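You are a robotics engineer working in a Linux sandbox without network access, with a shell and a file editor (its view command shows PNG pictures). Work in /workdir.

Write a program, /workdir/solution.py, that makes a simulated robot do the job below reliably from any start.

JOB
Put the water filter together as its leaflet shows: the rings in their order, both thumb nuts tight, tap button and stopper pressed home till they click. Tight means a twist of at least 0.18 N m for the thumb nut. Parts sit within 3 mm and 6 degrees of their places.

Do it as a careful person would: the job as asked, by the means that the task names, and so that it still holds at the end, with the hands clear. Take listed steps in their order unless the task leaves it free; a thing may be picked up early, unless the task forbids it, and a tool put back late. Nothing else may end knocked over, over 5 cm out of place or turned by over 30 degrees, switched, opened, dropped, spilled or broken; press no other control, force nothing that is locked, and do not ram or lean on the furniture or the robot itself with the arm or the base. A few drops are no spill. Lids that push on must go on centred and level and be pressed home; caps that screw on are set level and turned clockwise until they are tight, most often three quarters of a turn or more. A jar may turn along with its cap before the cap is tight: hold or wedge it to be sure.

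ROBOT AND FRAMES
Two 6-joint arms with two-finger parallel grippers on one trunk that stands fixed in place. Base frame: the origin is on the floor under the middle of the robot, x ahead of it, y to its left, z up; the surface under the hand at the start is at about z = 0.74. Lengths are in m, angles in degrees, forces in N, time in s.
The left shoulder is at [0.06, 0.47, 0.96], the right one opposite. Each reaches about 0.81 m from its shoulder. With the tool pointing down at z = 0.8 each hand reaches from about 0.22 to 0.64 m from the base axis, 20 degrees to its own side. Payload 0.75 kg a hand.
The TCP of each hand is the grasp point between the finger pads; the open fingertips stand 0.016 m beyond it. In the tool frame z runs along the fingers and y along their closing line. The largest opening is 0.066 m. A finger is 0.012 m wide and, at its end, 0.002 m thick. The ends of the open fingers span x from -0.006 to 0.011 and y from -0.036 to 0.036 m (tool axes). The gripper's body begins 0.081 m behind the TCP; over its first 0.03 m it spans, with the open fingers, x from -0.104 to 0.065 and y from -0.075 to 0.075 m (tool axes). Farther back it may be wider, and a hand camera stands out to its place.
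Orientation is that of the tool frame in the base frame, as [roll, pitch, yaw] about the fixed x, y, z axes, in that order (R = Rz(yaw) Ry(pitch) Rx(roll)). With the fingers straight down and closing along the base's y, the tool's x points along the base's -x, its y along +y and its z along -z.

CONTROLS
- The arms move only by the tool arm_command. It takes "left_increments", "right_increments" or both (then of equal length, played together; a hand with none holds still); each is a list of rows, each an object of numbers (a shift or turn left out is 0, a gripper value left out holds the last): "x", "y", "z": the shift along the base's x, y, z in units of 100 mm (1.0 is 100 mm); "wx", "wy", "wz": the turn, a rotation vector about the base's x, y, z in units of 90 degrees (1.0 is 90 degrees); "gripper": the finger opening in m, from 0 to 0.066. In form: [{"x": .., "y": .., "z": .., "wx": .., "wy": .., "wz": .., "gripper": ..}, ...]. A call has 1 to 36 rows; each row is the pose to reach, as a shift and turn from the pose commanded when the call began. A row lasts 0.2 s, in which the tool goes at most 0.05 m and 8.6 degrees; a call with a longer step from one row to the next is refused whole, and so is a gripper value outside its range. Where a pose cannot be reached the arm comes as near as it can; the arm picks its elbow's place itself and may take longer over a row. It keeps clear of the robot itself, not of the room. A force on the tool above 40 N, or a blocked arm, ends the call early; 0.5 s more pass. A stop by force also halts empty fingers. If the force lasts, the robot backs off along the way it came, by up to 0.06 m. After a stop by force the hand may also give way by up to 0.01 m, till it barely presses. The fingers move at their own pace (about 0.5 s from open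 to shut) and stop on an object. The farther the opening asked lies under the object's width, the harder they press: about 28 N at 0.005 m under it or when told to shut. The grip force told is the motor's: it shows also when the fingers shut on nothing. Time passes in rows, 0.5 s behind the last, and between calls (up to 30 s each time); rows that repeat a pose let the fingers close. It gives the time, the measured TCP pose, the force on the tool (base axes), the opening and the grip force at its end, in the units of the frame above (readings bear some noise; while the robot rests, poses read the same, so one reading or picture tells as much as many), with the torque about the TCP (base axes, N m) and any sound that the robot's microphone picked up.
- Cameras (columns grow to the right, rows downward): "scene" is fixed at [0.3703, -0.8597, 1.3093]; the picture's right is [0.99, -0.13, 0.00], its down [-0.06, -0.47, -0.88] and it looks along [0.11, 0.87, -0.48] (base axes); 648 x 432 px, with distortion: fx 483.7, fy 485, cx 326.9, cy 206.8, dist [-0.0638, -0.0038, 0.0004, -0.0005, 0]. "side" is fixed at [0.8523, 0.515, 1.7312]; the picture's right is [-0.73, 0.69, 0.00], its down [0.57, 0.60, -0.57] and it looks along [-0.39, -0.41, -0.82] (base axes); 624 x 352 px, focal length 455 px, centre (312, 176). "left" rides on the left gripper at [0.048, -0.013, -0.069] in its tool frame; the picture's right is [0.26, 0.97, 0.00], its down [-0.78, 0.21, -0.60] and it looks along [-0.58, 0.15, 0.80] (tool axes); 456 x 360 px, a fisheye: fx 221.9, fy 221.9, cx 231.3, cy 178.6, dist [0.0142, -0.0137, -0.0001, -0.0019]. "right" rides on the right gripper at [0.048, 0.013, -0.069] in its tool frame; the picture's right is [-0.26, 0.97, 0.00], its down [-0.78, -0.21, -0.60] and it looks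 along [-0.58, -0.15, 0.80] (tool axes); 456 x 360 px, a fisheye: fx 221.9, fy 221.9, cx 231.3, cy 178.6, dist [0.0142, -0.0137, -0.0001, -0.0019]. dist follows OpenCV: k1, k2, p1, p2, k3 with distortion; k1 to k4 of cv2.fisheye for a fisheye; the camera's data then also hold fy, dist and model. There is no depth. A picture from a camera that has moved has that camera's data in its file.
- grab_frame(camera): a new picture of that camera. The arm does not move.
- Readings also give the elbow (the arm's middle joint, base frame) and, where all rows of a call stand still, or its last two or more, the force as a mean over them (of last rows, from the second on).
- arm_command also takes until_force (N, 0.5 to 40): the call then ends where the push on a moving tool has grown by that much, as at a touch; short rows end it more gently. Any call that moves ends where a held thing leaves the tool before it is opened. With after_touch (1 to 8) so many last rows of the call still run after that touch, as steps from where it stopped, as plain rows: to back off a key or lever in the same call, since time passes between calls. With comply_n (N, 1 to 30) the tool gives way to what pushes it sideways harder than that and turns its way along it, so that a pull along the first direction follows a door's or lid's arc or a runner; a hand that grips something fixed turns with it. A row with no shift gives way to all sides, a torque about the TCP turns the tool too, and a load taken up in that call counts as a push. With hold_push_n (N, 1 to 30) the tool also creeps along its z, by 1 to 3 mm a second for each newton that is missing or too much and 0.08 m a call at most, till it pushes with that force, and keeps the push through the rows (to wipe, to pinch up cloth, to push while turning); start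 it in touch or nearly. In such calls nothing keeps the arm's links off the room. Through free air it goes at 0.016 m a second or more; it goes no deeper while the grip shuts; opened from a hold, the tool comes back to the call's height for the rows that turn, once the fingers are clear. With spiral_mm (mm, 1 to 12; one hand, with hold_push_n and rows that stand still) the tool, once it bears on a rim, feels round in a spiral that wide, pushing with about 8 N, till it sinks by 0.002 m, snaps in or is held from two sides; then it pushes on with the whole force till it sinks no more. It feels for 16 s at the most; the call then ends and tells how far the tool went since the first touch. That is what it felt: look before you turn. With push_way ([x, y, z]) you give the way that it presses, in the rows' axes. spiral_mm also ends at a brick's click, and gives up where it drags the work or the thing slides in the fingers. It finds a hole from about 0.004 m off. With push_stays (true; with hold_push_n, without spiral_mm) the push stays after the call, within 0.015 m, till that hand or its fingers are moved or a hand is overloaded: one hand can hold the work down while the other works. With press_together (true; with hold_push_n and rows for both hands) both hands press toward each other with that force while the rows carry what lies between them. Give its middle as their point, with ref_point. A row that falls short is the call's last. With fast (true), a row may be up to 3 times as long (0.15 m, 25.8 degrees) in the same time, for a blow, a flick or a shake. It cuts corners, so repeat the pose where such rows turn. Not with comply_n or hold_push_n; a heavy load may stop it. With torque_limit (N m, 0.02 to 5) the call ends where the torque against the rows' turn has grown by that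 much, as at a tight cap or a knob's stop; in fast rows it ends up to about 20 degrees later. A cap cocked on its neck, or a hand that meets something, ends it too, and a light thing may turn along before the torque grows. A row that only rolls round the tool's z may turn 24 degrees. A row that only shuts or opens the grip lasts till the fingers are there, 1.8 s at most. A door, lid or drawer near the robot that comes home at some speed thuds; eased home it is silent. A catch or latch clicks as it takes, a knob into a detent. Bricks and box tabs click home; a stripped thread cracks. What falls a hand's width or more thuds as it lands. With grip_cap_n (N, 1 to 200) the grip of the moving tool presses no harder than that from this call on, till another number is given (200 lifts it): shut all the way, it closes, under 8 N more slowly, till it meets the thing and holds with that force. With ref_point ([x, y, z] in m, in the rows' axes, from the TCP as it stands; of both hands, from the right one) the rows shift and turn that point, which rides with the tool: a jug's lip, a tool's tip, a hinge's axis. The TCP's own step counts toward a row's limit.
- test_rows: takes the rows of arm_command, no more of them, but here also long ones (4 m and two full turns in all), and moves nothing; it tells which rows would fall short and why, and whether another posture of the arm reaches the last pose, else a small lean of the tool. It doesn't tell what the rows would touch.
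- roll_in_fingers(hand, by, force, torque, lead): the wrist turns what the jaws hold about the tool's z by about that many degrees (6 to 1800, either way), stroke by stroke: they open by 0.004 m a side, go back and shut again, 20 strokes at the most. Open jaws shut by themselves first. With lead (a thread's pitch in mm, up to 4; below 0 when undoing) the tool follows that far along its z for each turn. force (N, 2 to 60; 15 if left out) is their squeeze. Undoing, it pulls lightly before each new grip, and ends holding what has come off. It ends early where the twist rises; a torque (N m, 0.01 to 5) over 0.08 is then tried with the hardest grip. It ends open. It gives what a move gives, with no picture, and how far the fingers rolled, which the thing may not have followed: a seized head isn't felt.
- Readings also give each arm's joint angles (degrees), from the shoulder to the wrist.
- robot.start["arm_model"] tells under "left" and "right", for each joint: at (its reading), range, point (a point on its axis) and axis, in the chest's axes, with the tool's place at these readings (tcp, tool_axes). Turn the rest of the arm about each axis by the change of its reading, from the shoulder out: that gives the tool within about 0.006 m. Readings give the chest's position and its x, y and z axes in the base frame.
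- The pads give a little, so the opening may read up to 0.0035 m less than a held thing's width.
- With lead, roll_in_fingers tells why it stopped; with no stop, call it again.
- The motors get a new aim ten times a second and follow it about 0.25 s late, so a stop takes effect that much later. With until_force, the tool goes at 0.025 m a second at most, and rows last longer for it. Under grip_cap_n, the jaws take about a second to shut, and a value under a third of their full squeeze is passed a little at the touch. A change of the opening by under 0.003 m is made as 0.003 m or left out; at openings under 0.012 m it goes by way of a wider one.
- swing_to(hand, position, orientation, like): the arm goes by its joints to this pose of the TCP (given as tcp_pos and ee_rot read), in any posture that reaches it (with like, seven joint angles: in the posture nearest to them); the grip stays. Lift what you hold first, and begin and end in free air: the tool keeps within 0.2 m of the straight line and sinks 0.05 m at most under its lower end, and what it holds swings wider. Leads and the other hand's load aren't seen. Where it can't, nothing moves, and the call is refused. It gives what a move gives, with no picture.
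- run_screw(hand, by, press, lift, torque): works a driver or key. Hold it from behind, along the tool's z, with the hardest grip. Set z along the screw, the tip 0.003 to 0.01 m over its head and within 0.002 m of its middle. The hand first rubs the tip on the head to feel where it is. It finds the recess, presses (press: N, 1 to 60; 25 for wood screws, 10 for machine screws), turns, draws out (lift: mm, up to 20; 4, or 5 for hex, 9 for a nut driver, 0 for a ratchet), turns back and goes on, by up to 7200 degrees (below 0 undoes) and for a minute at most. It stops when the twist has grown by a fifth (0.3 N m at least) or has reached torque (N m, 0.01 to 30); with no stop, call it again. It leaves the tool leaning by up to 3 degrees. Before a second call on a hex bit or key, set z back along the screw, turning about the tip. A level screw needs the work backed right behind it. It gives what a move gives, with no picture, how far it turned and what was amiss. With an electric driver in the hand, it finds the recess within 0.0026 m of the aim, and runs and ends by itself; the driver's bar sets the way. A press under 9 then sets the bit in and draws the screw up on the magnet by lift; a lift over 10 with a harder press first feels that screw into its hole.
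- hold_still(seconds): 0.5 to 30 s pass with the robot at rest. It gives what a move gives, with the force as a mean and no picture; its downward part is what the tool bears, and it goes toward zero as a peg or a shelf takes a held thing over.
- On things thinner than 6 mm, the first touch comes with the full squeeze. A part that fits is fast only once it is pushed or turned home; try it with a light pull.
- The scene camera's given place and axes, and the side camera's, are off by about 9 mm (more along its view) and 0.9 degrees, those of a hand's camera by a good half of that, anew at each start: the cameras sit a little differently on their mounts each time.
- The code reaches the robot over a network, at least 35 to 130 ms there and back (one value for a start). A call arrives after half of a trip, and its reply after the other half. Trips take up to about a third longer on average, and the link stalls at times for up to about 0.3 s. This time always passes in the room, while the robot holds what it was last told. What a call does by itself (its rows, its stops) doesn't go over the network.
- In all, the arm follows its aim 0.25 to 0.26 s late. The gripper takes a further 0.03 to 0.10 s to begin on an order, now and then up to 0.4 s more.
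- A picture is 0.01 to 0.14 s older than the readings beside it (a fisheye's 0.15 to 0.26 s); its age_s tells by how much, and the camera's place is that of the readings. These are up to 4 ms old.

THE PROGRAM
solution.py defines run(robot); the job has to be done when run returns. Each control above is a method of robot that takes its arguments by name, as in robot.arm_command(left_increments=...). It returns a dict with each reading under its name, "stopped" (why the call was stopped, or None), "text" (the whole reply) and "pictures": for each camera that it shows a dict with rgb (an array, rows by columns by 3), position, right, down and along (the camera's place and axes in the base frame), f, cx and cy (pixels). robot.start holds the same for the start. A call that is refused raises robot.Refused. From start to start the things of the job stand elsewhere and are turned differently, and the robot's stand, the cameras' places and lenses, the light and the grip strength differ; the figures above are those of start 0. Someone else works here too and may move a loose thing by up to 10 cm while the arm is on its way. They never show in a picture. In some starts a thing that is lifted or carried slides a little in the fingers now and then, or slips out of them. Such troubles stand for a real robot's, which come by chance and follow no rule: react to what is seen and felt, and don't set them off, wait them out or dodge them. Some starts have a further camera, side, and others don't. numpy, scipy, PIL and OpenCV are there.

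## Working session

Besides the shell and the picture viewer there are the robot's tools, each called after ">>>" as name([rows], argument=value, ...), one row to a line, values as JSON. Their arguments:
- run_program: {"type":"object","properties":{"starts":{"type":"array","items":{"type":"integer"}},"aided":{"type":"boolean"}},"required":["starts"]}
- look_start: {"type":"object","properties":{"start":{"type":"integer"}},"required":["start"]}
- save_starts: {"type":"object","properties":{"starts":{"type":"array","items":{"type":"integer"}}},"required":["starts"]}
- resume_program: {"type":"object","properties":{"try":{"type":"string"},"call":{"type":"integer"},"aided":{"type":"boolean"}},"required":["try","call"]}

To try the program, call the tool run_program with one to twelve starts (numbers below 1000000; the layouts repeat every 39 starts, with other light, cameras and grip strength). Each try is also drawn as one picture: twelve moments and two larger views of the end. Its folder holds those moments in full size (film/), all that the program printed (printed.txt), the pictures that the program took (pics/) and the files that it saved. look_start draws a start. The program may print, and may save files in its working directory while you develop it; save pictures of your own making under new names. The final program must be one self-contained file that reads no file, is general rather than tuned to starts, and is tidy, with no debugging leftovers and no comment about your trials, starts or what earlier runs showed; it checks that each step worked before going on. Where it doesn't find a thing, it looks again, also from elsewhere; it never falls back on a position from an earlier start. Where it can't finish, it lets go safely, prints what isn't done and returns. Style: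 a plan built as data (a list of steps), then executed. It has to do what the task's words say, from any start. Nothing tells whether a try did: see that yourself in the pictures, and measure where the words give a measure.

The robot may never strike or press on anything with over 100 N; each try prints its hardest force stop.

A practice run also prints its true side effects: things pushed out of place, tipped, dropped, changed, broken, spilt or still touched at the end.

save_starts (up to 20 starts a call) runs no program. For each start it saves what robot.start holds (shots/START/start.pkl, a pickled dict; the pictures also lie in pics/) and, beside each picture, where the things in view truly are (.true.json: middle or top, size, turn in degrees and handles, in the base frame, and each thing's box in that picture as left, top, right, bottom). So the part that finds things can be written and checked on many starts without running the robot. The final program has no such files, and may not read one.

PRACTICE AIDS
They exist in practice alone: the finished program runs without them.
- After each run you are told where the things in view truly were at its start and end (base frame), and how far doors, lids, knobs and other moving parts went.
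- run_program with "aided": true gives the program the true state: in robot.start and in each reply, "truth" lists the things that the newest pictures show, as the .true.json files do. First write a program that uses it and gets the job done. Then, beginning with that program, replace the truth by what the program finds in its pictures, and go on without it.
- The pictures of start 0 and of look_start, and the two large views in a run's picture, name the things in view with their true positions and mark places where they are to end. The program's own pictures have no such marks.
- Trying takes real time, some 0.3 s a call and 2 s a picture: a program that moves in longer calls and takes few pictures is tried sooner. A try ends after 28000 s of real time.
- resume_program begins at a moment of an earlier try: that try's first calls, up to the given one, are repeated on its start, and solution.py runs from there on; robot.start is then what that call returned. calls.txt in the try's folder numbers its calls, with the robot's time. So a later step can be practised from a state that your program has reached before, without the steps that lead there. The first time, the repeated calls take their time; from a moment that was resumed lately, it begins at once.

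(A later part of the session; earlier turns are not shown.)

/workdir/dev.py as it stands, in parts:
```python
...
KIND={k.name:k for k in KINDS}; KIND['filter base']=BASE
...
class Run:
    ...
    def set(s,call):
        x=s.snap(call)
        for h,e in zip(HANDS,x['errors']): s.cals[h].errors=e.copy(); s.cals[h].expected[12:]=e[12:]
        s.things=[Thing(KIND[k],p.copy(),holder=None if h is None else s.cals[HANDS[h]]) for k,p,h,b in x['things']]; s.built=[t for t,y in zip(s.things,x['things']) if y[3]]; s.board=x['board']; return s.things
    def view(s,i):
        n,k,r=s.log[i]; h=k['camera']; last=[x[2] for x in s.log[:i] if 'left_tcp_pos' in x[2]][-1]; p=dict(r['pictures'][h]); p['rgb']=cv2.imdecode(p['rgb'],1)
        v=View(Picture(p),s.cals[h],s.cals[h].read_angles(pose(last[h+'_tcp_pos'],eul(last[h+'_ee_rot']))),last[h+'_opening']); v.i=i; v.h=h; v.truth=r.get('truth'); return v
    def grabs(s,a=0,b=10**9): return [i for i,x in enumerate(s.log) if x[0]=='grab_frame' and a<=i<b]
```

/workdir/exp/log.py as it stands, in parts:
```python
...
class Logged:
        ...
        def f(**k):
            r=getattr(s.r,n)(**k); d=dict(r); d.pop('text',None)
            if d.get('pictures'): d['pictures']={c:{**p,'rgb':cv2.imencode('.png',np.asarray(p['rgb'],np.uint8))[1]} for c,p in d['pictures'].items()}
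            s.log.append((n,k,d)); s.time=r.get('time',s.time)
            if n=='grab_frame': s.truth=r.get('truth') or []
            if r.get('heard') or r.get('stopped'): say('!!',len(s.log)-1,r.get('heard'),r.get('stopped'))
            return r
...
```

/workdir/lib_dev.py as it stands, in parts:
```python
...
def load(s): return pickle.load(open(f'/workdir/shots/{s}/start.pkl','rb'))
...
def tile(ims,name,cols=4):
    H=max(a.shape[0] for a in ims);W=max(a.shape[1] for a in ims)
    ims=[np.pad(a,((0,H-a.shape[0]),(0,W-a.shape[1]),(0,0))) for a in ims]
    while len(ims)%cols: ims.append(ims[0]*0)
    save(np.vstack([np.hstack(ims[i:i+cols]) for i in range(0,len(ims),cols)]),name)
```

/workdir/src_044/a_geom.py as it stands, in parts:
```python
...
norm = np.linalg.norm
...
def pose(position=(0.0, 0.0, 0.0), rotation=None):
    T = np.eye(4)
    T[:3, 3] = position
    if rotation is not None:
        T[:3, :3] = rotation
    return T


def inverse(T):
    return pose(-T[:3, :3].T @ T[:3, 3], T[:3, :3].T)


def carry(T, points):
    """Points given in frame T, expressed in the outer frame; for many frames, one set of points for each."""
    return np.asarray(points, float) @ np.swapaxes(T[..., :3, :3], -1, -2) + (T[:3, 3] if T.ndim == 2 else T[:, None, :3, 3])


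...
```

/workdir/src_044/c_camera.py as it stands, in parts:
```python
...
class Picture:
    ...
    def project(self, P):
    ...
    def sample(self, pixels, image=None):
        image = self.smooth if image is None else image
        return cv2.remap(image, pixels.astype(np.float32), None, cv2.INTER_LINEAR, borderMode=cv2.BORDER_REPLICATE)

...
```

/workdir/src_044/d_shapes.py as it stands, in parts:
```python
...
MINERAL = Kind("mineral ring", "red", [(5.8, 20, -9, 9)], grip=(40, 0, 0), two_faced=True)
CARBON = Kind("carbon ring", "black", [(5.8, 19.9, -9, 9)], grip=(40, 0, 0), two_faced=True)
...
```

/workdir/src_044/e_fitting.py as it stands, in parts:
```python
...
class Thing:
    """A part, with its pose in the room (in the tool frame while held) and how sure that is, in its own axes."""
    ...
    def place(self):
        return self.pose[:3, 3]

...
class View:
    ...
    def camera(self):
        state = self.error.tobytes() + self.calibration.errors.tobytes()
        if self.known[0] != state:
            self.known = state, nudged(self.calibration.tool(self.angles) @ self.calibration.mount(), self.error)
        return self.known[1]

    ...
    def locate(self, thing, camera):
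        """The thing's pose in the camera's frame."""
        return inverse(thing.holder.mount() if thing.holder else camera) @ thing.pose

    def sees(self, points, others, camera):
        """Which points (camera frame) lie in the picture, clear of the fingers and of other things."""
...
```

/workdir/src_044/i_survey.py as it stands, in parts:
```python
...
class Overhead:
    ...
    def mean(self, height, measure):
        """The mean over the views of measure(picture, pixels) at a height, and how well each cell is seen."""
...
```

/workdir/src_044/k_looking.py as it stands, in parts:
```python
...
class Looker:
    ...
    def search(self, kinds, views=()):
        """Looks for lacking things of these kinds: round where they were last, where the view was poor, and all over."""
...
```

```bash
cd /workdir; cat > q1.py <<'E'
from dev import *
R=Run('runs/046_start233'); print(R.grabs(1,60), R.grabs(488,535))
ims=[R.view(i).picture.rgb for i in R.grabs(1,30)[:3]+R.grabs(488,535)[:3]]
tile(ims,'a',3)
for t in R.set(223): print(t.kind.name,t.place.round(3))
E
python q1.py; ls runs/046_start233; ls runs/046_start233/film
```

```text
[4, 6, 8, 10, 12, 14, 16, 18, 20, 23, 25, 27, 30, 32, 34, 36, 38, 40, 42, 44, 46, 48, 50, 52, 55, 57, 59] [490, 492, 494, 505, 508, 521, 531, 533]
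base [ 0.53 -0.    0.75]
upper tank [0.62 0.35 0.81]
tank lid [ 0.57 -0.37  0.77]
sand ring [ 0.34 -0.02  0.76]
mineral ring [ 0.34 -0.17  0.76]
sand ring [0.34 0.35 0.76]
carbon ring [ 0.36 -0.44  0.76]
thumb nut [ 0.58 -0.21  0.76]
filler stopper [ 0.42 -0.28  0.76]
rubber seat [ 0.35 -0.37  0.76]
rubber seat [0.35 0.12 0.76]
mineral ring [0.59 0.2  0.76]
thumb nut [0.47 0.46 0.75]
tap button [0.37 0.04 0.76]
ceramic candle [ 0.45 -0.14  0.78]
ceramic candle [0.46 0.15 0.78]
calls.txt
film
film.png
log.pkl
out.txt
pics
printed.txt
snaps.pkl
solution.py
00_0s.png
01_141s.png
02_389s.png
03_941s.png
04_1432s.png
05_2182s.png
06_3487s.png
07_4297s.png
08_5279s.png
09_6489s.png
10_7975s.png
11_9460s.png
```

View /workdir/v/a.png

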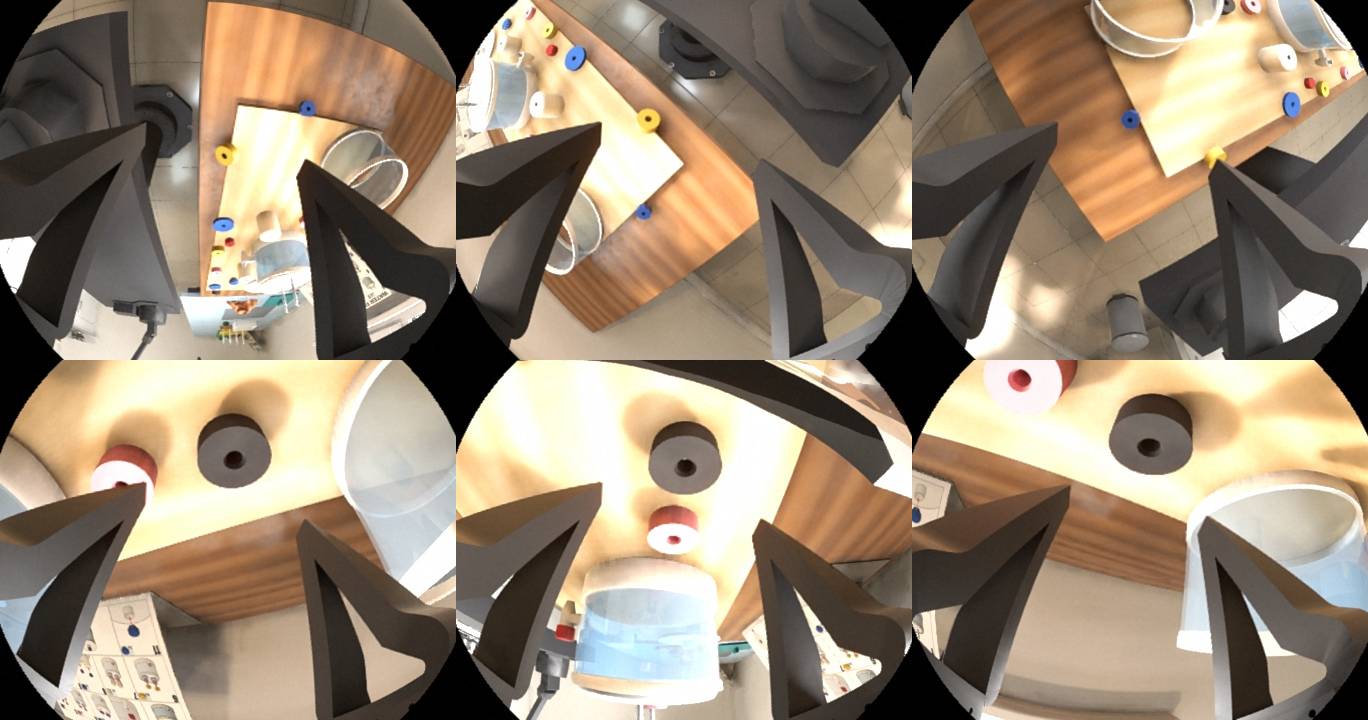

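```bash
cd /workdir; cat > q2.py <<'E'
# gather colour samples of small parts from survey views and close views
from dev import *
out=[]
for d in sys.argv[1:]:
    try: R=Run(d)
    except Exception as e: print(d,e); continue
    c=[s['call'] for s in R.snaps if s['name']=='prepare']
    if not c: continue
    T=R.set(c[0])
    if d.endswith('046_start233'):
        for t in T:
            if t.kind is MINERAL and t.place[1]>0.19: t.kind=CARBON
        T[:]=[t for t in T if t.place[0]>0.2]; T.append(Thing(MINERAL,pose([0.5785,0.1365,0.761])))
    G=[i for i in R.grabs(1,c[0])][:24]
    def samples(v,t,T,close):
        k=t.kind; eye=carry(inverse(t.pose),v.camera()[:3,3]); a=np.linspace(0,2*np.pi,24,endpoint=False)
        if norm(eye)>0.5: return
        ro=k.radius
        top=np.array([[r*ro*np.cos(x),r*ro*np.sin(x),k.top if eye[2]>0 else k.bottom] for r in (0.5,0.75) for x in a]); side=np.array([[ro*np.cos(x),ro*np.sin(x),z*k.top] for z in (-0.3,0.3) for x in a if (np.cos(x)*eye[0]+np.sin(x)*eye[1])>ro+0.3*norm(eye)])
        res=[]
        for P in (top,side):
            if not len(P): res.append(np.zeros((0,3))); continue
            L=carry(v.locate(t,v.camera()),P); ok=v.sees(L,[o for o in T if o is not t],v.camera())
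            res.append(v.picture.sample(v.picture.project(L[ok])[None])[0] if ok.sum()>3 else np.zeros((0,3)))
        if len(res[0]): out.append(dict(run=d,call=v.i,hand=v.h,kind=k.name,close=close,dist=norm(eye),top=res[0],side=res[1]))
    for i in G:
        v=R.view(i)
        for t in T:
            if t.kind.colour: samples(v,t,T,False)
    for s in R.snaps:
        if s['name']=='pick' and s['thing'] and KIND[s['thing'][0][0]].colour:
            T2=R.set(s['call']); t=min(T2,key=lambda t:norm(t.place-s['thing'][0][1][:3,3]))
            if d.endswith('046_start233') and t.kind is MINERAL and t.place[1]>0.19: t.kind=CARBON
            for i in R.grabs(s['call']-5,s['call']): samples(R.view(i),t,T2,True)
    print(d,len(out),flush=True); del R
pickle.dump(out,open('cols_%s.pkl'%sys.argv[1].split('_')[0][-3:],'wb'))
E
ls -d runs/04[0-6]* | wc -l; ls -d runs/03[5-9]* runs/04[12]* | tr '\n' ' '; (python q2.py runs/040* >/dev/null; python q2.py runs/043* > /dev/null) & (python q2.py runs/044* >/dev/null;  python q2.py runs/046* | tail -1); wait; ls -la cols_*
```

```text
54
runs/035_start2 runs/036_start2 runs/037_start0 runs/037_start20 runs/038_start0 runs/038_start2 runs/038_start20 runs/038_start3 runs/038_start7 runs/038_start9 runs/039_start0 runs/039_start2 runs/039_start20 runs/039_start9 runs/041_start13 runs/042_start13 runs/046_start233 1767
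-rw-r--r-- 1 agent agent 1386200 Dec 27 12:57 cols_040.pkl
-rw-r--r-- 1 agent agent 1346426 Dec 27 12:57 cols_043.pkl
-rw-r--r-- 1 agent agent 1342162 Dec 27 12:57 cols_044.pkl
-rw-r--r-- 1 agent agent 1382023 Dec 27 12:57 cols_046.pkl
```

```bash
cd /workdir; cat > q3.py <<'E'
import pickle,glob,numpy as np
import matplotlib; matplotlib.use('Agg'); import matplotlib.pyplot as plt
D=sum((pickle.load(open(f,'rb')) for f in glob.glob('cols_*.pkl')),[])
cols={'mineral ring':'m','carbon ring':'k','sand ring':'y','tap button':'r','rubber seat':'b','thumb nut':'c','filler stopper':'g'}
fig,ax=plt.subplots(2,3,figsize=(18,11))
for row,part in enumerate(('top','side')):
  for k,c in cols.items():
    X=np.array([np.median(d[part],0) for d in D if d['kind']==k and len(d[part])>4 and d['dist']<0.4])+8
    if not len(X): continue
    r,g,b=X.T
    ax[row,0].plot((r-g)/r,r,'.',c=c,ms=3); ax[row,1].plot((r-g)/r,(b-g)/r,'.',c=c,ms=3); ax[row,2].plot((r-b)/r,r,'.',c=c,ms=3)
  for a,t in zip(ax[row],('(r-g)/r vs r','(r-g)/r vs (b-g)/r','(r-b)/r vs r')): a.set_title(part+' '+t); a.grid(); a.set_xlim(-.6,.9)
  ax[row,1].set_ylim(-.8,.5)
plt.tight_layout(); plt.savefig('v/a.png',dpi=80)
E
python q3.py
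```

```text
Traceback (most recent call last):
  File "/workdir/q3.py", line 2, in <module>
    import matplotlib; matplotlib.use('Agg'); import matplotlib.pyplot as plt
    ^^^^^^^^^^^^^^^^^
ModuleNotFoundError: No module named 'matplotlib'
```

View /workdir/v/a.png

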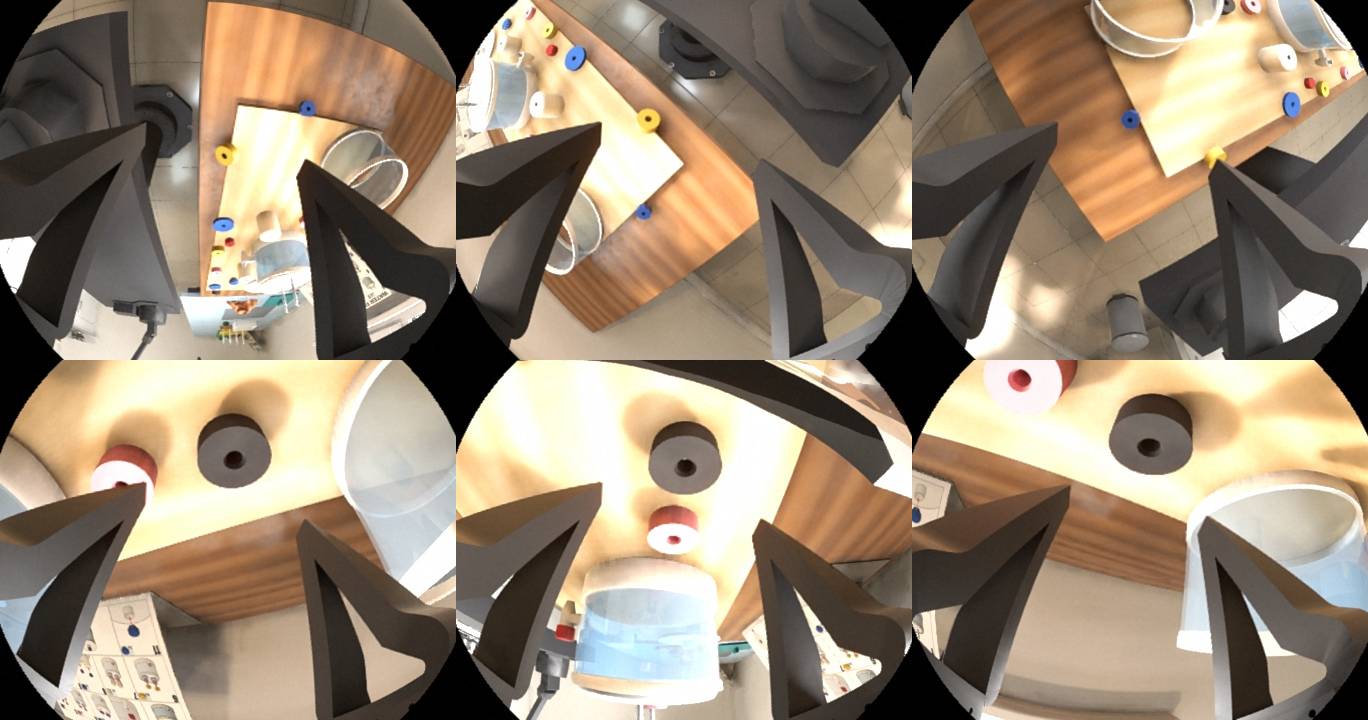

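```bash
cd /workdir; cat > q3.py <<'E'
import pickle,glob,numpy as np,cv2
D=sum((pickle.load(open(f,'rb')) for f in glob.glob('cols_*.pkl')),[])
cols={'mineral ring':(255,0,255),'carbon ring':(0,0,0),'sand ring':(0,200,200),'tap button':(0,0,255),'rubber seat':(255,0,0),'thumb nut':(200,200,0),'filler stopper':(0,160,0)}
def panel(pts,xr,yr,title):
    a=np.full((450,500,3),255,np.uint8); f=lambda x,y:(int((x-xr[0])/(xr[1]-xr[0])*500),int(450-(y-yr[0])/(yr[1]-yr[0])*450))
    for x in np.arange(xr[0],xr[1]+1e-9,xr[2]): cv2.line(a,f(x,yr[0]),f(x,yr[1]),(220,)*3); cv2.putText(a,'%g'%round(x,2),(f(x,0)[0],445),0,.35,(0,0,0))
    for y in np.arange(yr[0],yr[1]+1e-9,yr[2]): cv2.line(a,f(xr[0],y),f(xr[1],y),(220,)*3); cv2.putText(a,'%g'%round(y,2),(2,f(0,y)[1]),0,.35,(0,0,0))
    for x,y,c in pts: cv2.circle(a,f(x,y),1,c,-1)
    cv2.putText(a,title,(100,15),0,.5,(0,0,0)); return a
rows=[]
for part in ('top','side'):
    X=[(np.median(d[part],0)+8,cols[d['kind']]) for d in D if d['kind'] in cols and len(d[part])>4 and d['dist']<0.4]
    rows.append(np.hstack([panel([((r-g)/r,r,c) for (r,g,b),c in X],(-.4,.8,.1),(0,280,40),part+' (r-g)/r vs r'),panel([((r-g)/r,(b-g)/r,c) for (r,g,b),c in X],(-.4,.8,.1),(-.8,.5,.1),'(r-g)/r vs (b-g)/r'),panel([((r-b)/r,r,c) for (r,g,b),c in X],(-.4,.9,.1),(0,280,40),'(r-b)/r vs r')]))
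cv2.imwrite('v/a.png',np.vstack(rows))
E
python q3.py
```

```text
(no output)
```

View /workdir/v/a.png

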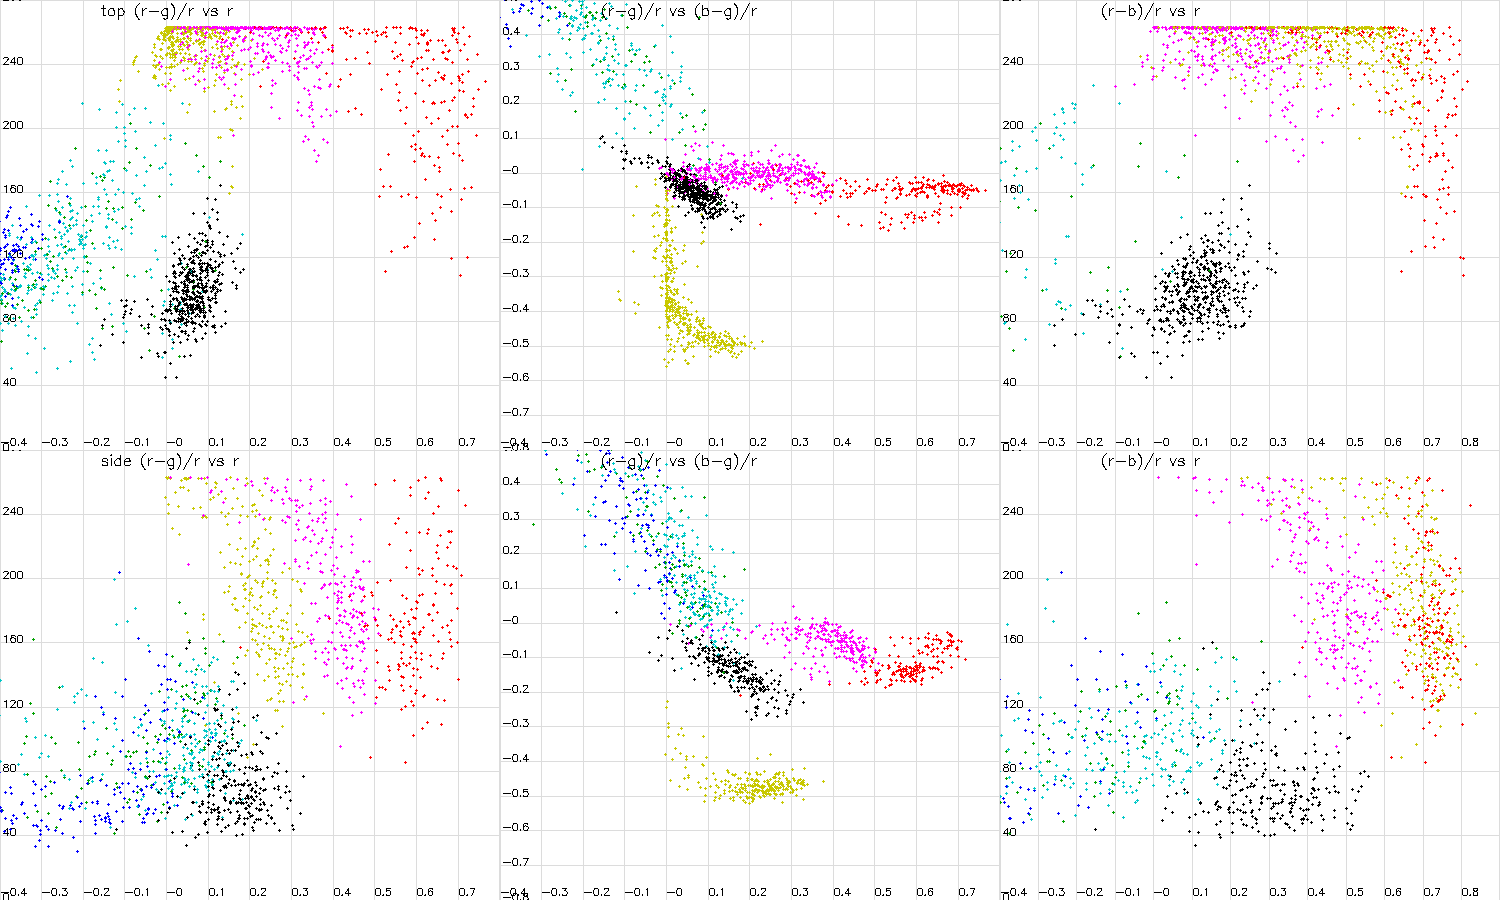

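```bash
cd /workdir; cat > q4.py <<'E'
import pickle,glob,numpy as np
from collections import defaultdict
D=sum((pickle.load(open(f,'rb')) for f in glob.glob('cols_*.pkl')),[])
OLD = {
    "red": lambda r, g, b: np.minimum(((r - g) / r - 0.08) / 0.1, ((b - g) / r + 0.12) / 0.08),
    "black": lambda r, g, b: np.minimum((150 - r) / 40, (0.35 - abs(r - b) / r) / 0.1),
    "yellow": lambda r, g, b: ((g - b - 1.2 * (r - g).clip(0)) / g - 0.15) / 0.15}
NEW = {
    "red": lambda r, g, b: np.minimum(((r - g) / r - 0.04 - 0.0022 * (245 - r).clip(0, 100)) / 0.1, ((b - g) / r + 0.12) / 0.08),
    "black": lambda r, g, b: np.minimum((170 - r) / 50, (0.38 - abs(r - b) / r) / 0.1),
    "yellow": OLD['yellow']}
K=['mineral ring','carbon ring','sand ring']
for name,C in (('old',OLD),('new',NEW)):
  for close in (False,True):
    for ki,k in enumerate(K):
        S=[(np.array([f(*(np.vstack([d['top'],d['side']])+8).T).clip(0,1).mean() for f in C.values()]),d) for d in D if d['kind']==k and d['close']==close and d['dist']<0.4 and len(d['top'])>20]
        own=np.array([s[ki] for s,_ in S]); oth=np.array([np.delete(s,ki).max() for s,_ in S])
        print(name,close,k,len(S),'own pct',np.percentile(own,[0,1,5,25,50]).round(2),'other pct',np.percentile(oth,[95,99,100]).round(2),'wrong',(oth>own).sum())
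for d in D:
    if d['run'].endswith('233') and d['kind'] in K[:2] and d['close']: print(d['kind'],d['call'],np.median(d['top'],0).round(),np.median(d['side'],0).round() if len(d['side']) else '')
E
python q4.py
```

```text
old False mineral ring 250 own pct [0.   0.   0.   0.15 0.79] other pct [0. 0. 0.] wrong 0
old False carbon ring 279 own pct [0.   0.06 0.41 0.83 0.94] other pct [0.35 0.45 0.5 ] wrong 3
old False sand ring 282 own pct [0.   0.   0.   0.78 0.97] other pct [0. 0. 0.] wrong 0
old True mineral ring 195 own pct [0.   0.   0.07 0.58 0.88] other pct [0.   0.   0.07] wrong 0
old True carbon ring 189 own pct [0.04 0.27 0.48 0.85 0.92] other pct [0.21 0.34 0.37] wrong 1
old True sand ring 190 own pct [0.02 0.07 0.18 0.81 0.93] other pct [0.   0.   0.02] wrong 0
new False mineral ring 250 own pct [0.   0.   0.   0.48 0.92] other pct [0.   0.   0.02] wrong 0
new False carbon ring 279 own pct [0.11 0.37 0.71 0.91 0.99] other pct [0. 0. 0.] wrong 0
new False sand ring 282 own pct [0.   0.   0.   0.78 0.97] other pct [0. 0. 0.] wrong 0
new True mineral ring 195 own pct [0.01 0.06 0.16 0.71 0.92] other pct [0.   0.05 0.1 ] wrong 0
new True carbon ring 189 own pct [0.33 0.59 0.76 0.88 0.96] other pct [0. 0. 0.] wrong 0
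new True sand ring 190 own pct [0.02 0.07 0.18 0.81 0.93] other pct [0.   0.   0.14] wrong 1
mineral ring 432 [255. 195. 193.] [155.  76.  65.]
mineral ring 434 [254. 216. 209.] [218. 118. 109.]
carbon ring 490 [114. 103.  98.] [61. 43. 30.]
carbon ring 492 [139. 126. 118.] [68. 50. 36.]
carbon ring 660 [81. 74. 70.] [69. 59. 53.]
carbon ring 662 [91. 81. 75.] 
```

```bash
cd /workdir; cat > q5.py <<'E'
import pickle,glob,numpy as np
D=sum((pickle.load(open(f,'rb')) for f in glob.glob('cols_*.pkl')),[])
K=['mineral ring','carbon ring','sand ring']
for close in (False,True):
  for k in K:
    M=np.array([np.vstack([d['top'],d['side']]).mean(0) for d in D if d['kind']==k and d['close']==close and d['dist']<0.4 and len(d['top'])>20]); r,g,b=M.T
    p=[0,1,5,50,95,99,100]
    print(close,k,'2r-b',np.percentile(2*r-b,p).round(),'hue',np.percentile(0.7*(r-g)-(g-b),p).round())
E
python q5.py; grep -n "XX\|!!" runs/046_start233/out.txt | tail -12 | cut -c1-200
```

```text
False mineral ring 2r-b [196. 224. 246. 288. 333. 349. 364.] hue [-9. -3.  0. 31. 54. 60. 65.]
False carbon ring 2r-b [ 39.  48.  68. 105. 145. 171. 197.] hue [-10.  -6.  -5.  -1.   2.   5.   6.]
False sand ring 2r-b [228. 242. 272. 348. 400. 414. 418.] hue [-139. -122. -113.  -91.  -27.  -15.   -3.]
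True mineral ring 2r-b [202. 223. 246. 290. 335. 352. 357.] hue [-2.  6. 10. 41. 58. 60. 63.]
True carbon ring 2r-b [ 37.  42.  62.  92. 134. 150. 165.] hue [-7. -6. -5. -1.  2.  4.  4.]
True sand ring 2r-b [245. 261. 281. 349. 400. 411. 415.] hue [-132. -126. -113.  -88.  -40.  -27.  -14.]
28:  XX prepare Trouble the carbon ring is no longer where it was
46:  !! 261 snap None
71:    XX pick Trouble the rubber seat is no longer where it was
205:  XX fit Trouble no carbon ring was found
298:  XX fit Trouble the carbon ring could not be gripped as its place asks
418:  XX fit Trouble the carbon ring is out of reach
495:  XX fit Trouble the carbon ring is out of reach
534:  XX fit Trouble the carbon ring is out of reach
631:  XX fit Trouble the carbon ring is out of reach
653:    XX search Refused the rows must be a list of 1 to 36 entries
656:  XX find_base_again Refused the rows must be a list of 1 to 36 entries
```

```bash
cd /workdir; awk '/^tighten/{p=1} p' runs/046_start200/out.txt | cut -c1-150 | head -120
```

```text
tighten [821 1411s] tighten a thumb nut 39
  =plan_stroke right  104deg lean48 
  =close_in 0.0007654 aside[ 0.3 -0.4] 
  =stroke   25/25 [578.5 -69.  971. ] a0.29 off[-2.7  0.7  0.9] M0.22  
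  =stroke   25/25 [578.4 -69.8 971. ] a0.18 off[-0.  -0.4 -0.5] M0.27  
  =stroke   25/25 [578.4 -70.1 970.6] a0.28 off[-1.1 -1.5 -4. ] M0.29  
  =stroke   25/25 [578.1 -70.4 970.2] a0.26 off[-0.2  1.8  1.2] M0.23  
  =stroke   25/25 [578.2 -70.5 969.8] a0.19 off[-1.6  0.7  1.9] M0.24  
  =stroke   25/25 [578.4 -70.6 969.5] a0.34 off[-0.  -0.4  0.3] M0.18  
  =stroke   25/25 [578.2 -71.  969.2] a0.21 off[0.9 0.5 1.8] M0.23  
  =stroke   25/25 [578.6 -71.3 968.8] a0.24 off[-0.4  0.3  2.7] M0.18  
  =stroke   25/25 [578.3 -71.4 968.6] a0.22 off[ 0.9 -0.2  0.3] M0.23  
  =stroke   25/25 [578.2 -71.7 968.3] a0.36 off[ 0.1 -0.1  0.4] M0.18  
  =stroke   25/25 [577.7 -72.2 967.9] a0.20 off[-1.4  1.7 -1.6] M0.19  
  =stroke   25/25 [577.7 -72.7 967.7] a0.42 off[-0.   1.8  1.8] M0.24  
  =stroke   25/25 [577.1 -73.1 967.3] a0.36 off[0.7 0.3 2.2] M0.24  
  =stroke   25/25 [577.  -72.8 967. ] a0.26 off[-0.2  1.1  1.9] M0.03  
  =stroke   25/25 [577.1 -73.4 966.6] a0.29 off[ 0.9 -1.2 -0.5] M0.27  
  =stroke   25/25 [576.6 -73.8 966.3] a0.42 off[1.  1.3 2.2] M0.15  
  =stroke   25/25 [576.6 -74.  965.8] a0.24 off[-0.2 -1.2  0.3] M0.23  
  =stroke   25/25 [576.8 -75.4 965.7] a0.75 off[ 0.2 -0.6  1.5] M0.25  
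  =stroke   25/25 [577.  -75.7 965.2] a0.76 off[ 0.1 -0.2  2.2] M0.22  
  =stroke   25/25 [576.9 -76.4 965. ] a0.47 off[ 0.3 -0.7  1.8] M0.26  
  =stroke   25/25 [577.  -77.  964.4] a0.66 off[0.6 0.9 1.6] M0.25  
  =stroke   25/25 [577.2 -77.5 964.1] a0.47 off[-0.6  0.4 -0.5] M0.22  
  !! 966 None stopped in row 22 (right hand): the torque grew by the amount asked; the commanded pose is now the measured one
  =stroke   20/25 [576.6 -78.8 963.8] a0.46 off[-1.   1.3  1.4] M-0.4  
  !! 971 None stopped in row 3 (right hand): the torque grew by the amount asked; the commanded pose is now the measured one
  =stroke   0/25 [576.9 -78.7 963.6] a0.62 off[-0.4 -2.5  0.3] M-0.47  
  find_base_again [976 1814s] 
    =measure_base  False [577.5 -30.5] -178.7 a0.21 
    =measure_base  True [577.9 -40.5] 178.2 a0.53 
    =measure_base  True [578.4 -40.6] 178.3 a0.43 
  =check  1 miss[-1.   0.2  0. ] a0.83  
tighten [1052 2000s] tighten a thumb nut -39
  =plan_stroke left  76deg lean54 
  =close_in -0.00182 aside[-0.4 -0.3] 
  =stroke   18/18 [581.4  -0.8 970.5] a0.23 off[0.1 0.9 0.4] M0.27  
  =stroke   18/18 [582.9  -0.5 970.4] a0.67 off[-0.4 -2.3  1.2] M0.03  
  =stroke   18/18 [580.9   0.8 970.8] a0.61 off[ 1.6 -3.   2.2] M0.21  
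  =stroke   18/18 [583.    0.9 969.9] a0.19 off[-3.8  0.1  3.6] M0.29  
  =stroke   18/18 [583.2   1.2 969.4] a0.70 off[-2.6 -1.7  2.1] M0.06  
  =stroke   18/18 [583.7   1.2 969.2] a0.61 off[-2.7 -1.7  1.9] M0.32  
  =stroke   18/18 [583.8   2.3 968.9] a0.64 off[-2.2 -2.8  0.7] M0.24  
  =stroke   18/18 [583.2   2.9 968.7] a0.69 off[-0.7 -2.4  1.8] M0.24  
  =stroke   18/18 [584.4   4.3 968.2] a0.47 off[-1.5 -4.2  7.5] M0.19  
  =stroke   18/18 [581.    5.2 969.1] a0.63 off[ 0.4 -3.1  2. ] M0.22  
  =stroke   18/18 [580.9   5.7 969. ] a0.61 off[ 0.5  1.2 -2.5] M0.11  
  =stroke   18/18 [583.5   5.4 967.5] a0.16 off[-0.8  0.   3.5] M0.17  
  =stroke   18/18 [584.3   6.8 967.5] a0.64 off[-3.7 -0.9  2. ] M0.25  
  =stroke   18/18 [584.3   8.5 967. ] a0.43 off[-3.6 -4.2  1.7] M0.22  
  =stroke   18/18 [583.5   8.9 966.9] a0.64 off[-1.9 -2.7  2.2] M0.27  
  =stroke   18/18 [581.3   9.8 967.6] a0.61 off[ 0.9 -1.3  0.8] M0.2  
  =stroke   18/18 [580.7   9.8 967.6] a0.60 off[ 0.4 -1.1  0.6] M0.24  
  =stroke   18/18 [584.2   9.8 965.9] a0.19 off[-2.7  0.2  0.8] M0.26  
  !! 1176 None stopped in row 20 (left hand): the torque grew by the amount asked; the commanded pose is now the measured one
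  =stroke   17/18 [583.4  10.6 966.1] a0.67 off[-3.2 -1.7  1.3] M0.12  
  =stroke   18/18 [583.6  11.8 966. ] a0.64 off[-0.6 -3.5  0.2] M0.25  
  =stroke   18/18 [583.3  12.3 965.6] a0.62 off[ 0.1 -3.4  1.4] M0.16  
  =stroke   18/18 [582.6  12.5 965.6] a0.69 off[-1.5 -2.5 -1.4] M0.2  
  =stroke   18/18 [582.7  12.9 965.2] a0.71 off[-1.3 -1.6  0.8] M0.2  
  =stroke   18/18 [582.3  13.3 965.1] a0.65 off[-1.2 -2.7  0.3] M0.24  
  =stroke   18/18 [583.   13.6 964.6] a0.66 off[-2.1 -0.5  0.4] M0.24  
  !! 1218 None stopped in row 10 (left hand): the torque grew by the amount asked; the commanded pose is now the measured one
  =stroke   8/18 [583.4  13.8 964.3] a0.61 off[ 0.5 -0.9  2.7] M-0.1  
  =stroke   18/18 [582.3  14.6 964.5] a0.73 off[-0.2 -3.1 -0.4] M0.28  
  =stroke   18/18 [582.6  15.8 964.2] a0.68 off[-2.  -0.2  0.5] M0.27  
  =stroke   18/18 [581.5  16.6 964.8] a0.57 off[-0.7 -0.1  0.5] M0.32  
  =stroke   18/18 [583.2  17.1 963.5] a0.16 off[-2.7  0.2  0.8] M0.29  
  =stroke   18/18 [584.8  17.3 962.9] a0.37 off[-2.3 -1.2  1.4] M0.22  
  !! 1253 None stopped in row 20 (left hand): the torque grew by the amount asked; the commanded pose is now the measured one
  =stroke   17/18 [583.2  18.1 962.8] a0.45 off[-3.  -4.4  1.5] M0.21  
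  XX tighten Trouble the thumb nut does not turn tight
recover [1255 2457s] 
find_base_again [1259 2462s] 
  =measure_base  False [578.4 -40.6] 178.3 a0.13 
  =measure_base  True [586.1 -20.6] -175.4 a0.42 
  =measure_base  True [586.4 -20.7] -169.6 a0.30 
tighten [1338 2657s] tighten a thumb nut -39
  XX plan_stroke Trouble there is no room to turn the thumb nut
recover [1338 2657s] 
find_base_again [1341 2661s] 
  =measure_base  True [586.8 -20.9] -169.8 a0.47 
tighten [1356 2716s] tighten a thumb nut -39
  XX plan_stroke Trouble there is no room to turn the thumb nut
recover [1356 2716s] 
find_base_again [1359 2720s] 
  =measure_base  True [586.6 -20.6] -169.6 a0.50 
tighten [1372 2758s] tighten a thumb nut -39
  XX plan_stroke Trouble there is no room to turn the thumb nut
recover [1372 2758s] 
find_base_again [1375 2762s] 
  =measure_base  True [586.6 -20.9] -169.6 a0.49 
tighten [1388 2797s] tighten a thumb nut -39
  XX plan_stroke Trouble there is no room to turn the thumb nut
recover [1388 2797s] 
find_base_again [1391 2802s] 
  =measure_base  True [586.3 -20.7] -170.1 a0.50 
tighten [1408 2851s] tighten a thumb nut -39
  XX plan_stroke Trouble there is no room to turn the thumb nut
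recover [1408 2851s] 
find_base_again [1411 2856s] 
  =measure_base  True [586.4 -20.5] -170.0 a0.49 
tighten [1426 2907s] tighten a thumb nut -39
  XX plan_stroke Trouble there is no room to turn the thumb nut
recover [1426 2907s] 
find_base_again [1429 2911s] 
  =measure_base  True [586.5 -20.6] -169.9 a0.49 
tighten [1442 2953s] tighten a thumb nut -39
  XX plan_stroke Trouble there is no room to turn the thumb nut
recover [1442 2953s] 
cpu 153.17
```

```bash
cd /workdir; cat > q6.py <<'E'
import sys,glob,re,numpy as np
rows=[]
for d in sorted(sum((glob.glob(f'runs/{a}*') for a in sys.argv[1:]),[])):
    cur=None; L=open(d+'/out.txt').read().split('\n')
    for l in L:
        m=re.search(r'=plan_stroke (\w+)\s+(\d+)deg lean(\d+)',l)
        if m: cur=dict(d=d[5:],lay=int(d.split('start')[1])%39,arm=m[1],deg=int(m[2]),lean=int(m[3]),P=[]); rows.append(cur)
        m=re.search(r'=stroke\s+(\d+)/\d+ \[(.*?)\]',l)
        if m: cur['P'].append([float(x) for x in m[2].split()])
for r in sorted(rows,key=lambda r:(r['lean'],-r['deg'])):
    P=np.array(r['P'])
    if len(P): print(r['d'],r['lay'],r['arm'],r['deg'],r['lean'],len(P),P[0,:2].round(),'drift',(P[-1]-P[0])[:2].round(1))
E
python q6.py 040 043 044 046 | awk '{print}' | cut -c1-90
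```

```text
040_start13 13 right 240 0 11 [402. -60.] drift [ 0.4 -4.6]
040_start24 24 right 240 0 11 [423. -85.] drift [-1.  -2.6]
040_start6 6 right 240 0 11 [ 438. -144.] drift [-0.9 -3.3]
043_start47 8 right 240 0 11 [ 490. -150.] drift [-0.1 -1.5]
043_start76 37 right 240 0 11 [ 397. -157.] drift [-1.9 -3.3]
043_start76 37 right 240 0 12 [395. -82.] drift [-3.  -2.3]
044_start54 15 right 240 0 11 [437. -78.] drift [ 1.  -1.1]
044_start55 16 left 240 0 11 [423. 110.] drift [0.3 1.4]
044_start57 18 right 240 0 11 [ 477. -158.] drift [-0.8 -3. ]
044_start58 19 left 240 0 11 [429. 111.] drift [-3.8  5.7]
044_start66 27 left 240 0 11 [416. 103.] drift [-2.3  1.5]
044_start88 10 left 240 0 10 [440.  98.] drift [-4.5  4.3]
044_start88 10 left 240 0 2 [432. 105.] drift [ 0.2 -0.7]
046_start201 6 right 240 0 11 [ 436. -145.] drift [-0.4 -1.8]
046_start219 24 right 240 0 11 [424. -85.] drift [-1.4 -5.8]
046_start221 26 right 240 0 11 [ 443. -114.] drift [1.  0.2]
043_start56 17 right 240 6 12 [443. -79.] drift [-1.8 -1.1]
040_start6 6 right 236 6 11 [437. -71.] drift [-0.5  0.3]
040_start26 26 right 228 6 12 [ 480. -111.] drift [-0.2 -1.1]
040_start3 3 right 216 6 13 [443. -69.] drift [ 0.8 -0.1]
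046_start229 34 right 216 6 12 [437. -73.] drift [ 0.7 -0.8]
040_start28 28 right 208 6 3 [ 492. -117.] drift [ 5.  -1.9]
046_start201 6 right 208 6 12 [435. -69.] drift [-0.9 -0.2]
040_start28 28 right 200 6 2 [470. -92.] drift [ 2.3 -0.1]
040_start28 28 right 200 6 4 [475. -99.] drift [ 8.9 -5.4]
040_start28 28 right 200 6 5 [ 486. -113.] drift [ 7.7 -1.3]
046_start207 12 right 156 12 16 [430. -46.] drift [ 0.5 -2.1]
040_start12 12 right 148 12 17 [440. -46.] drift [0.3 0. ]
043_start62 23 left 148 12 18 [494. 105.] drift [-0.9  1.7]
040_start13 13 left 144 12 18 [407.  13.] drift [0.  2.2]
044_start113 35 right 160 18 17 [429. -42.] drift [ 1.1 -3.3]
044_start53 14 right 160 18 17 [483. -92.] drift [-1.4 -1.8]
044_start55 16 left 152 18 17 [426.  32.] drift [-2.7 -0.1]
044_start57 18 right 152 18 17 [479. -84.] drift [-0.4 -0.5]
044_start58 19 left 148 18 17 [432.  32.] drift [-1.9 -0.1]
044_start66 27 left 148 18 17 [415.  24.] drift [-2.1  0.3]
040_start29 29 right 140 18 19 [483. -68.] drift [-0.4 -2.5]
046_start221 26 right 140 18 18 [442. -36.] drift [-0.3  0.6]
044_start113 35 left 156 24 16 [431.  33.] drift [-0.1  1. ]
046_start207 12 left 152 24 17 [431.  29.] drift [-0.2  0.3]
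040_start12 12 left 148 24 17 [440.  31.] drift [0.5 1.3]
040_start24 24 right 144 24 18 [422. -10.] drift [0.2 0.8]
044_start71 32 left 144 24 18 [511. 104.] drift [-0.1  0.8]
046_start224 29 right 140 24 18 [484. -68.] drift [-0.2 -1.5]
043_start47 8 right 136 24 18 [495. -73.] drift [-0.6 -0.9]
043_start64 25 right 128 24 19 [500. -73.] drift [-0.5 -1.8]
044_start88 10 left 128 24 20 [446.  19.] drift [-2.1 -0.1]
040_start3 3 left 124 24 21 [441.   8.] drift [2.1 8.4]
046_start219 24 right 148 30 18 [428. -11.] drift [-0.8  0.7]
043_start43 4 right 136 30 18 [521. -92.] drift [-1. -1.]
046_start228 33 right 136 30 18 [524. -97.] drift [-0.6 -4.6]
044_start60 21 right 132 30 18 [493. -56.] drift [ 0.7 -2.1]
046_start229 34 left 132 30 20 [437.   5.] drift [-0.9  1.3]
040_start26 26 right 128 30 20 [480. -35.] drift [-0.6 -0.2]
043_start56 17 right 128 30 19 [443.  -2.] drift [-0.2  0.7]
043_start61 22 right 128 30 19 [530. -91.] drift [-0.8 -0.6]
044_start54 15 right 128 30 20 [440.  -0.] drift [-2.7 -0.6]
046_start231 36 right 124 30 20 [524. -81.] drift [-0.9 -3.2]
040_start2 2 left 120 30 21 [521.  66.] drift [-0.1  2.3]
040_start28 28 right 120 30 21 [499. -44.] drift [-2.3  1.6]
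043_start40 1 right 120 30 21 [515. -65.] drift [ 0.  -2.3]
044_start79 1 right 120 30 21 [514. -63.] drift [-0.3 -2.1]
046_start196 1 right 120 30 21 [515. -65.] drift [-0.7 -2.2]
043_start62 23 left 128 36 20 [478.  22.] drift [0.4 4.6]
044_start53 14 right 120 36 21 [486. -16.] drift [-2.1  0.4]
044_start60 21 left 120 36 21 [489.  21.] drift [-1.4  2.7]
046_start224 29 left 116 36 21 [480.   8.] drift [-1.2  4.9]
040_start29 29 left 124 42 20 [481.   6.] drift [-2.2  2.7]
040_start9 9 left 120 42 21 [562.  89.] drift [-0.7  2.4]
043_start50 11 right 116 42 22 [518. -35.] drift [ 0.1 -2.4]
043_start50 11 left 116 42 22 [519.  39.] drift [-1.7  3.6]
044_start71 32 left 116 42 22 [508.  24.] drift [-2.5  2.2]
046_start206 11 right 116 42 23 [518. -34.] drift [-2.  -4.8]
046_start206 11 left 116 42 22 [516.  38.] drift [-2.6  5.2]
044_start70 31 right 112 42 23 [553. -66.] drift [ 0.6 -5.6]
043_start43 4 right 108 42 24 [519. -14.] drift [-5.   3.5]
043_start64 25 left 108 42 23 [496.   3.] drift [-1.4  2.3]
043_start40 1 left 104 42 24 [515.  11.] drift [-2.7  7.5]
044_start79 1 left 104 42 25 [514.  12.] drift [-0.5  2.4]
046_start196 1 left 104 42 25 [516.  11.] drift [-1.4  5.7]
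046_start228 33 right 104 42 26 [526. -23.] drift [-2.3  3. ]
040_start2 2 right 116 48 23 [510.  -3.] drift [-3.3 -7.8]
040_start5 5 right 108 48 24 [578. -71.] drift [ 1.4 -8.2]
043_start69 30 right 104 48 27 [552. -34.] drift [ -2.7 -10. ]
046_start200 5 right 104 48 24 [578. -69.] drift [-1.6 -9.7]
043_start61 22 right 100 48 27 [609. -97.] drift [-1.7 -7.8]
046_start231 36 right 100 48 27 [527.  -6.] drift [-1.1  1.3]
043_start69 30 left 96 48 27 [559.  34.] drift [-1.9  6.3]
044_start70 31 left 92 48 27 [551.   6.] drift [-2.7  9.2]
040_start9 9 left 88 48 29 [564.  11.] drift [-5.3  1.1]
040_start7 7 left 84 48 29 [595.  37.] drift [-3.8 11.4]
040_start7 7 right 72 48 34 [596. -24.] drift [ -1.5 -16.5]
040_start5 5 left 68 48 37 [577.   0.] drift [-0.1 12. ]
046_start200 5 left 76 54 32 [581.  -1.] drift [ 1.8 18.9]
```

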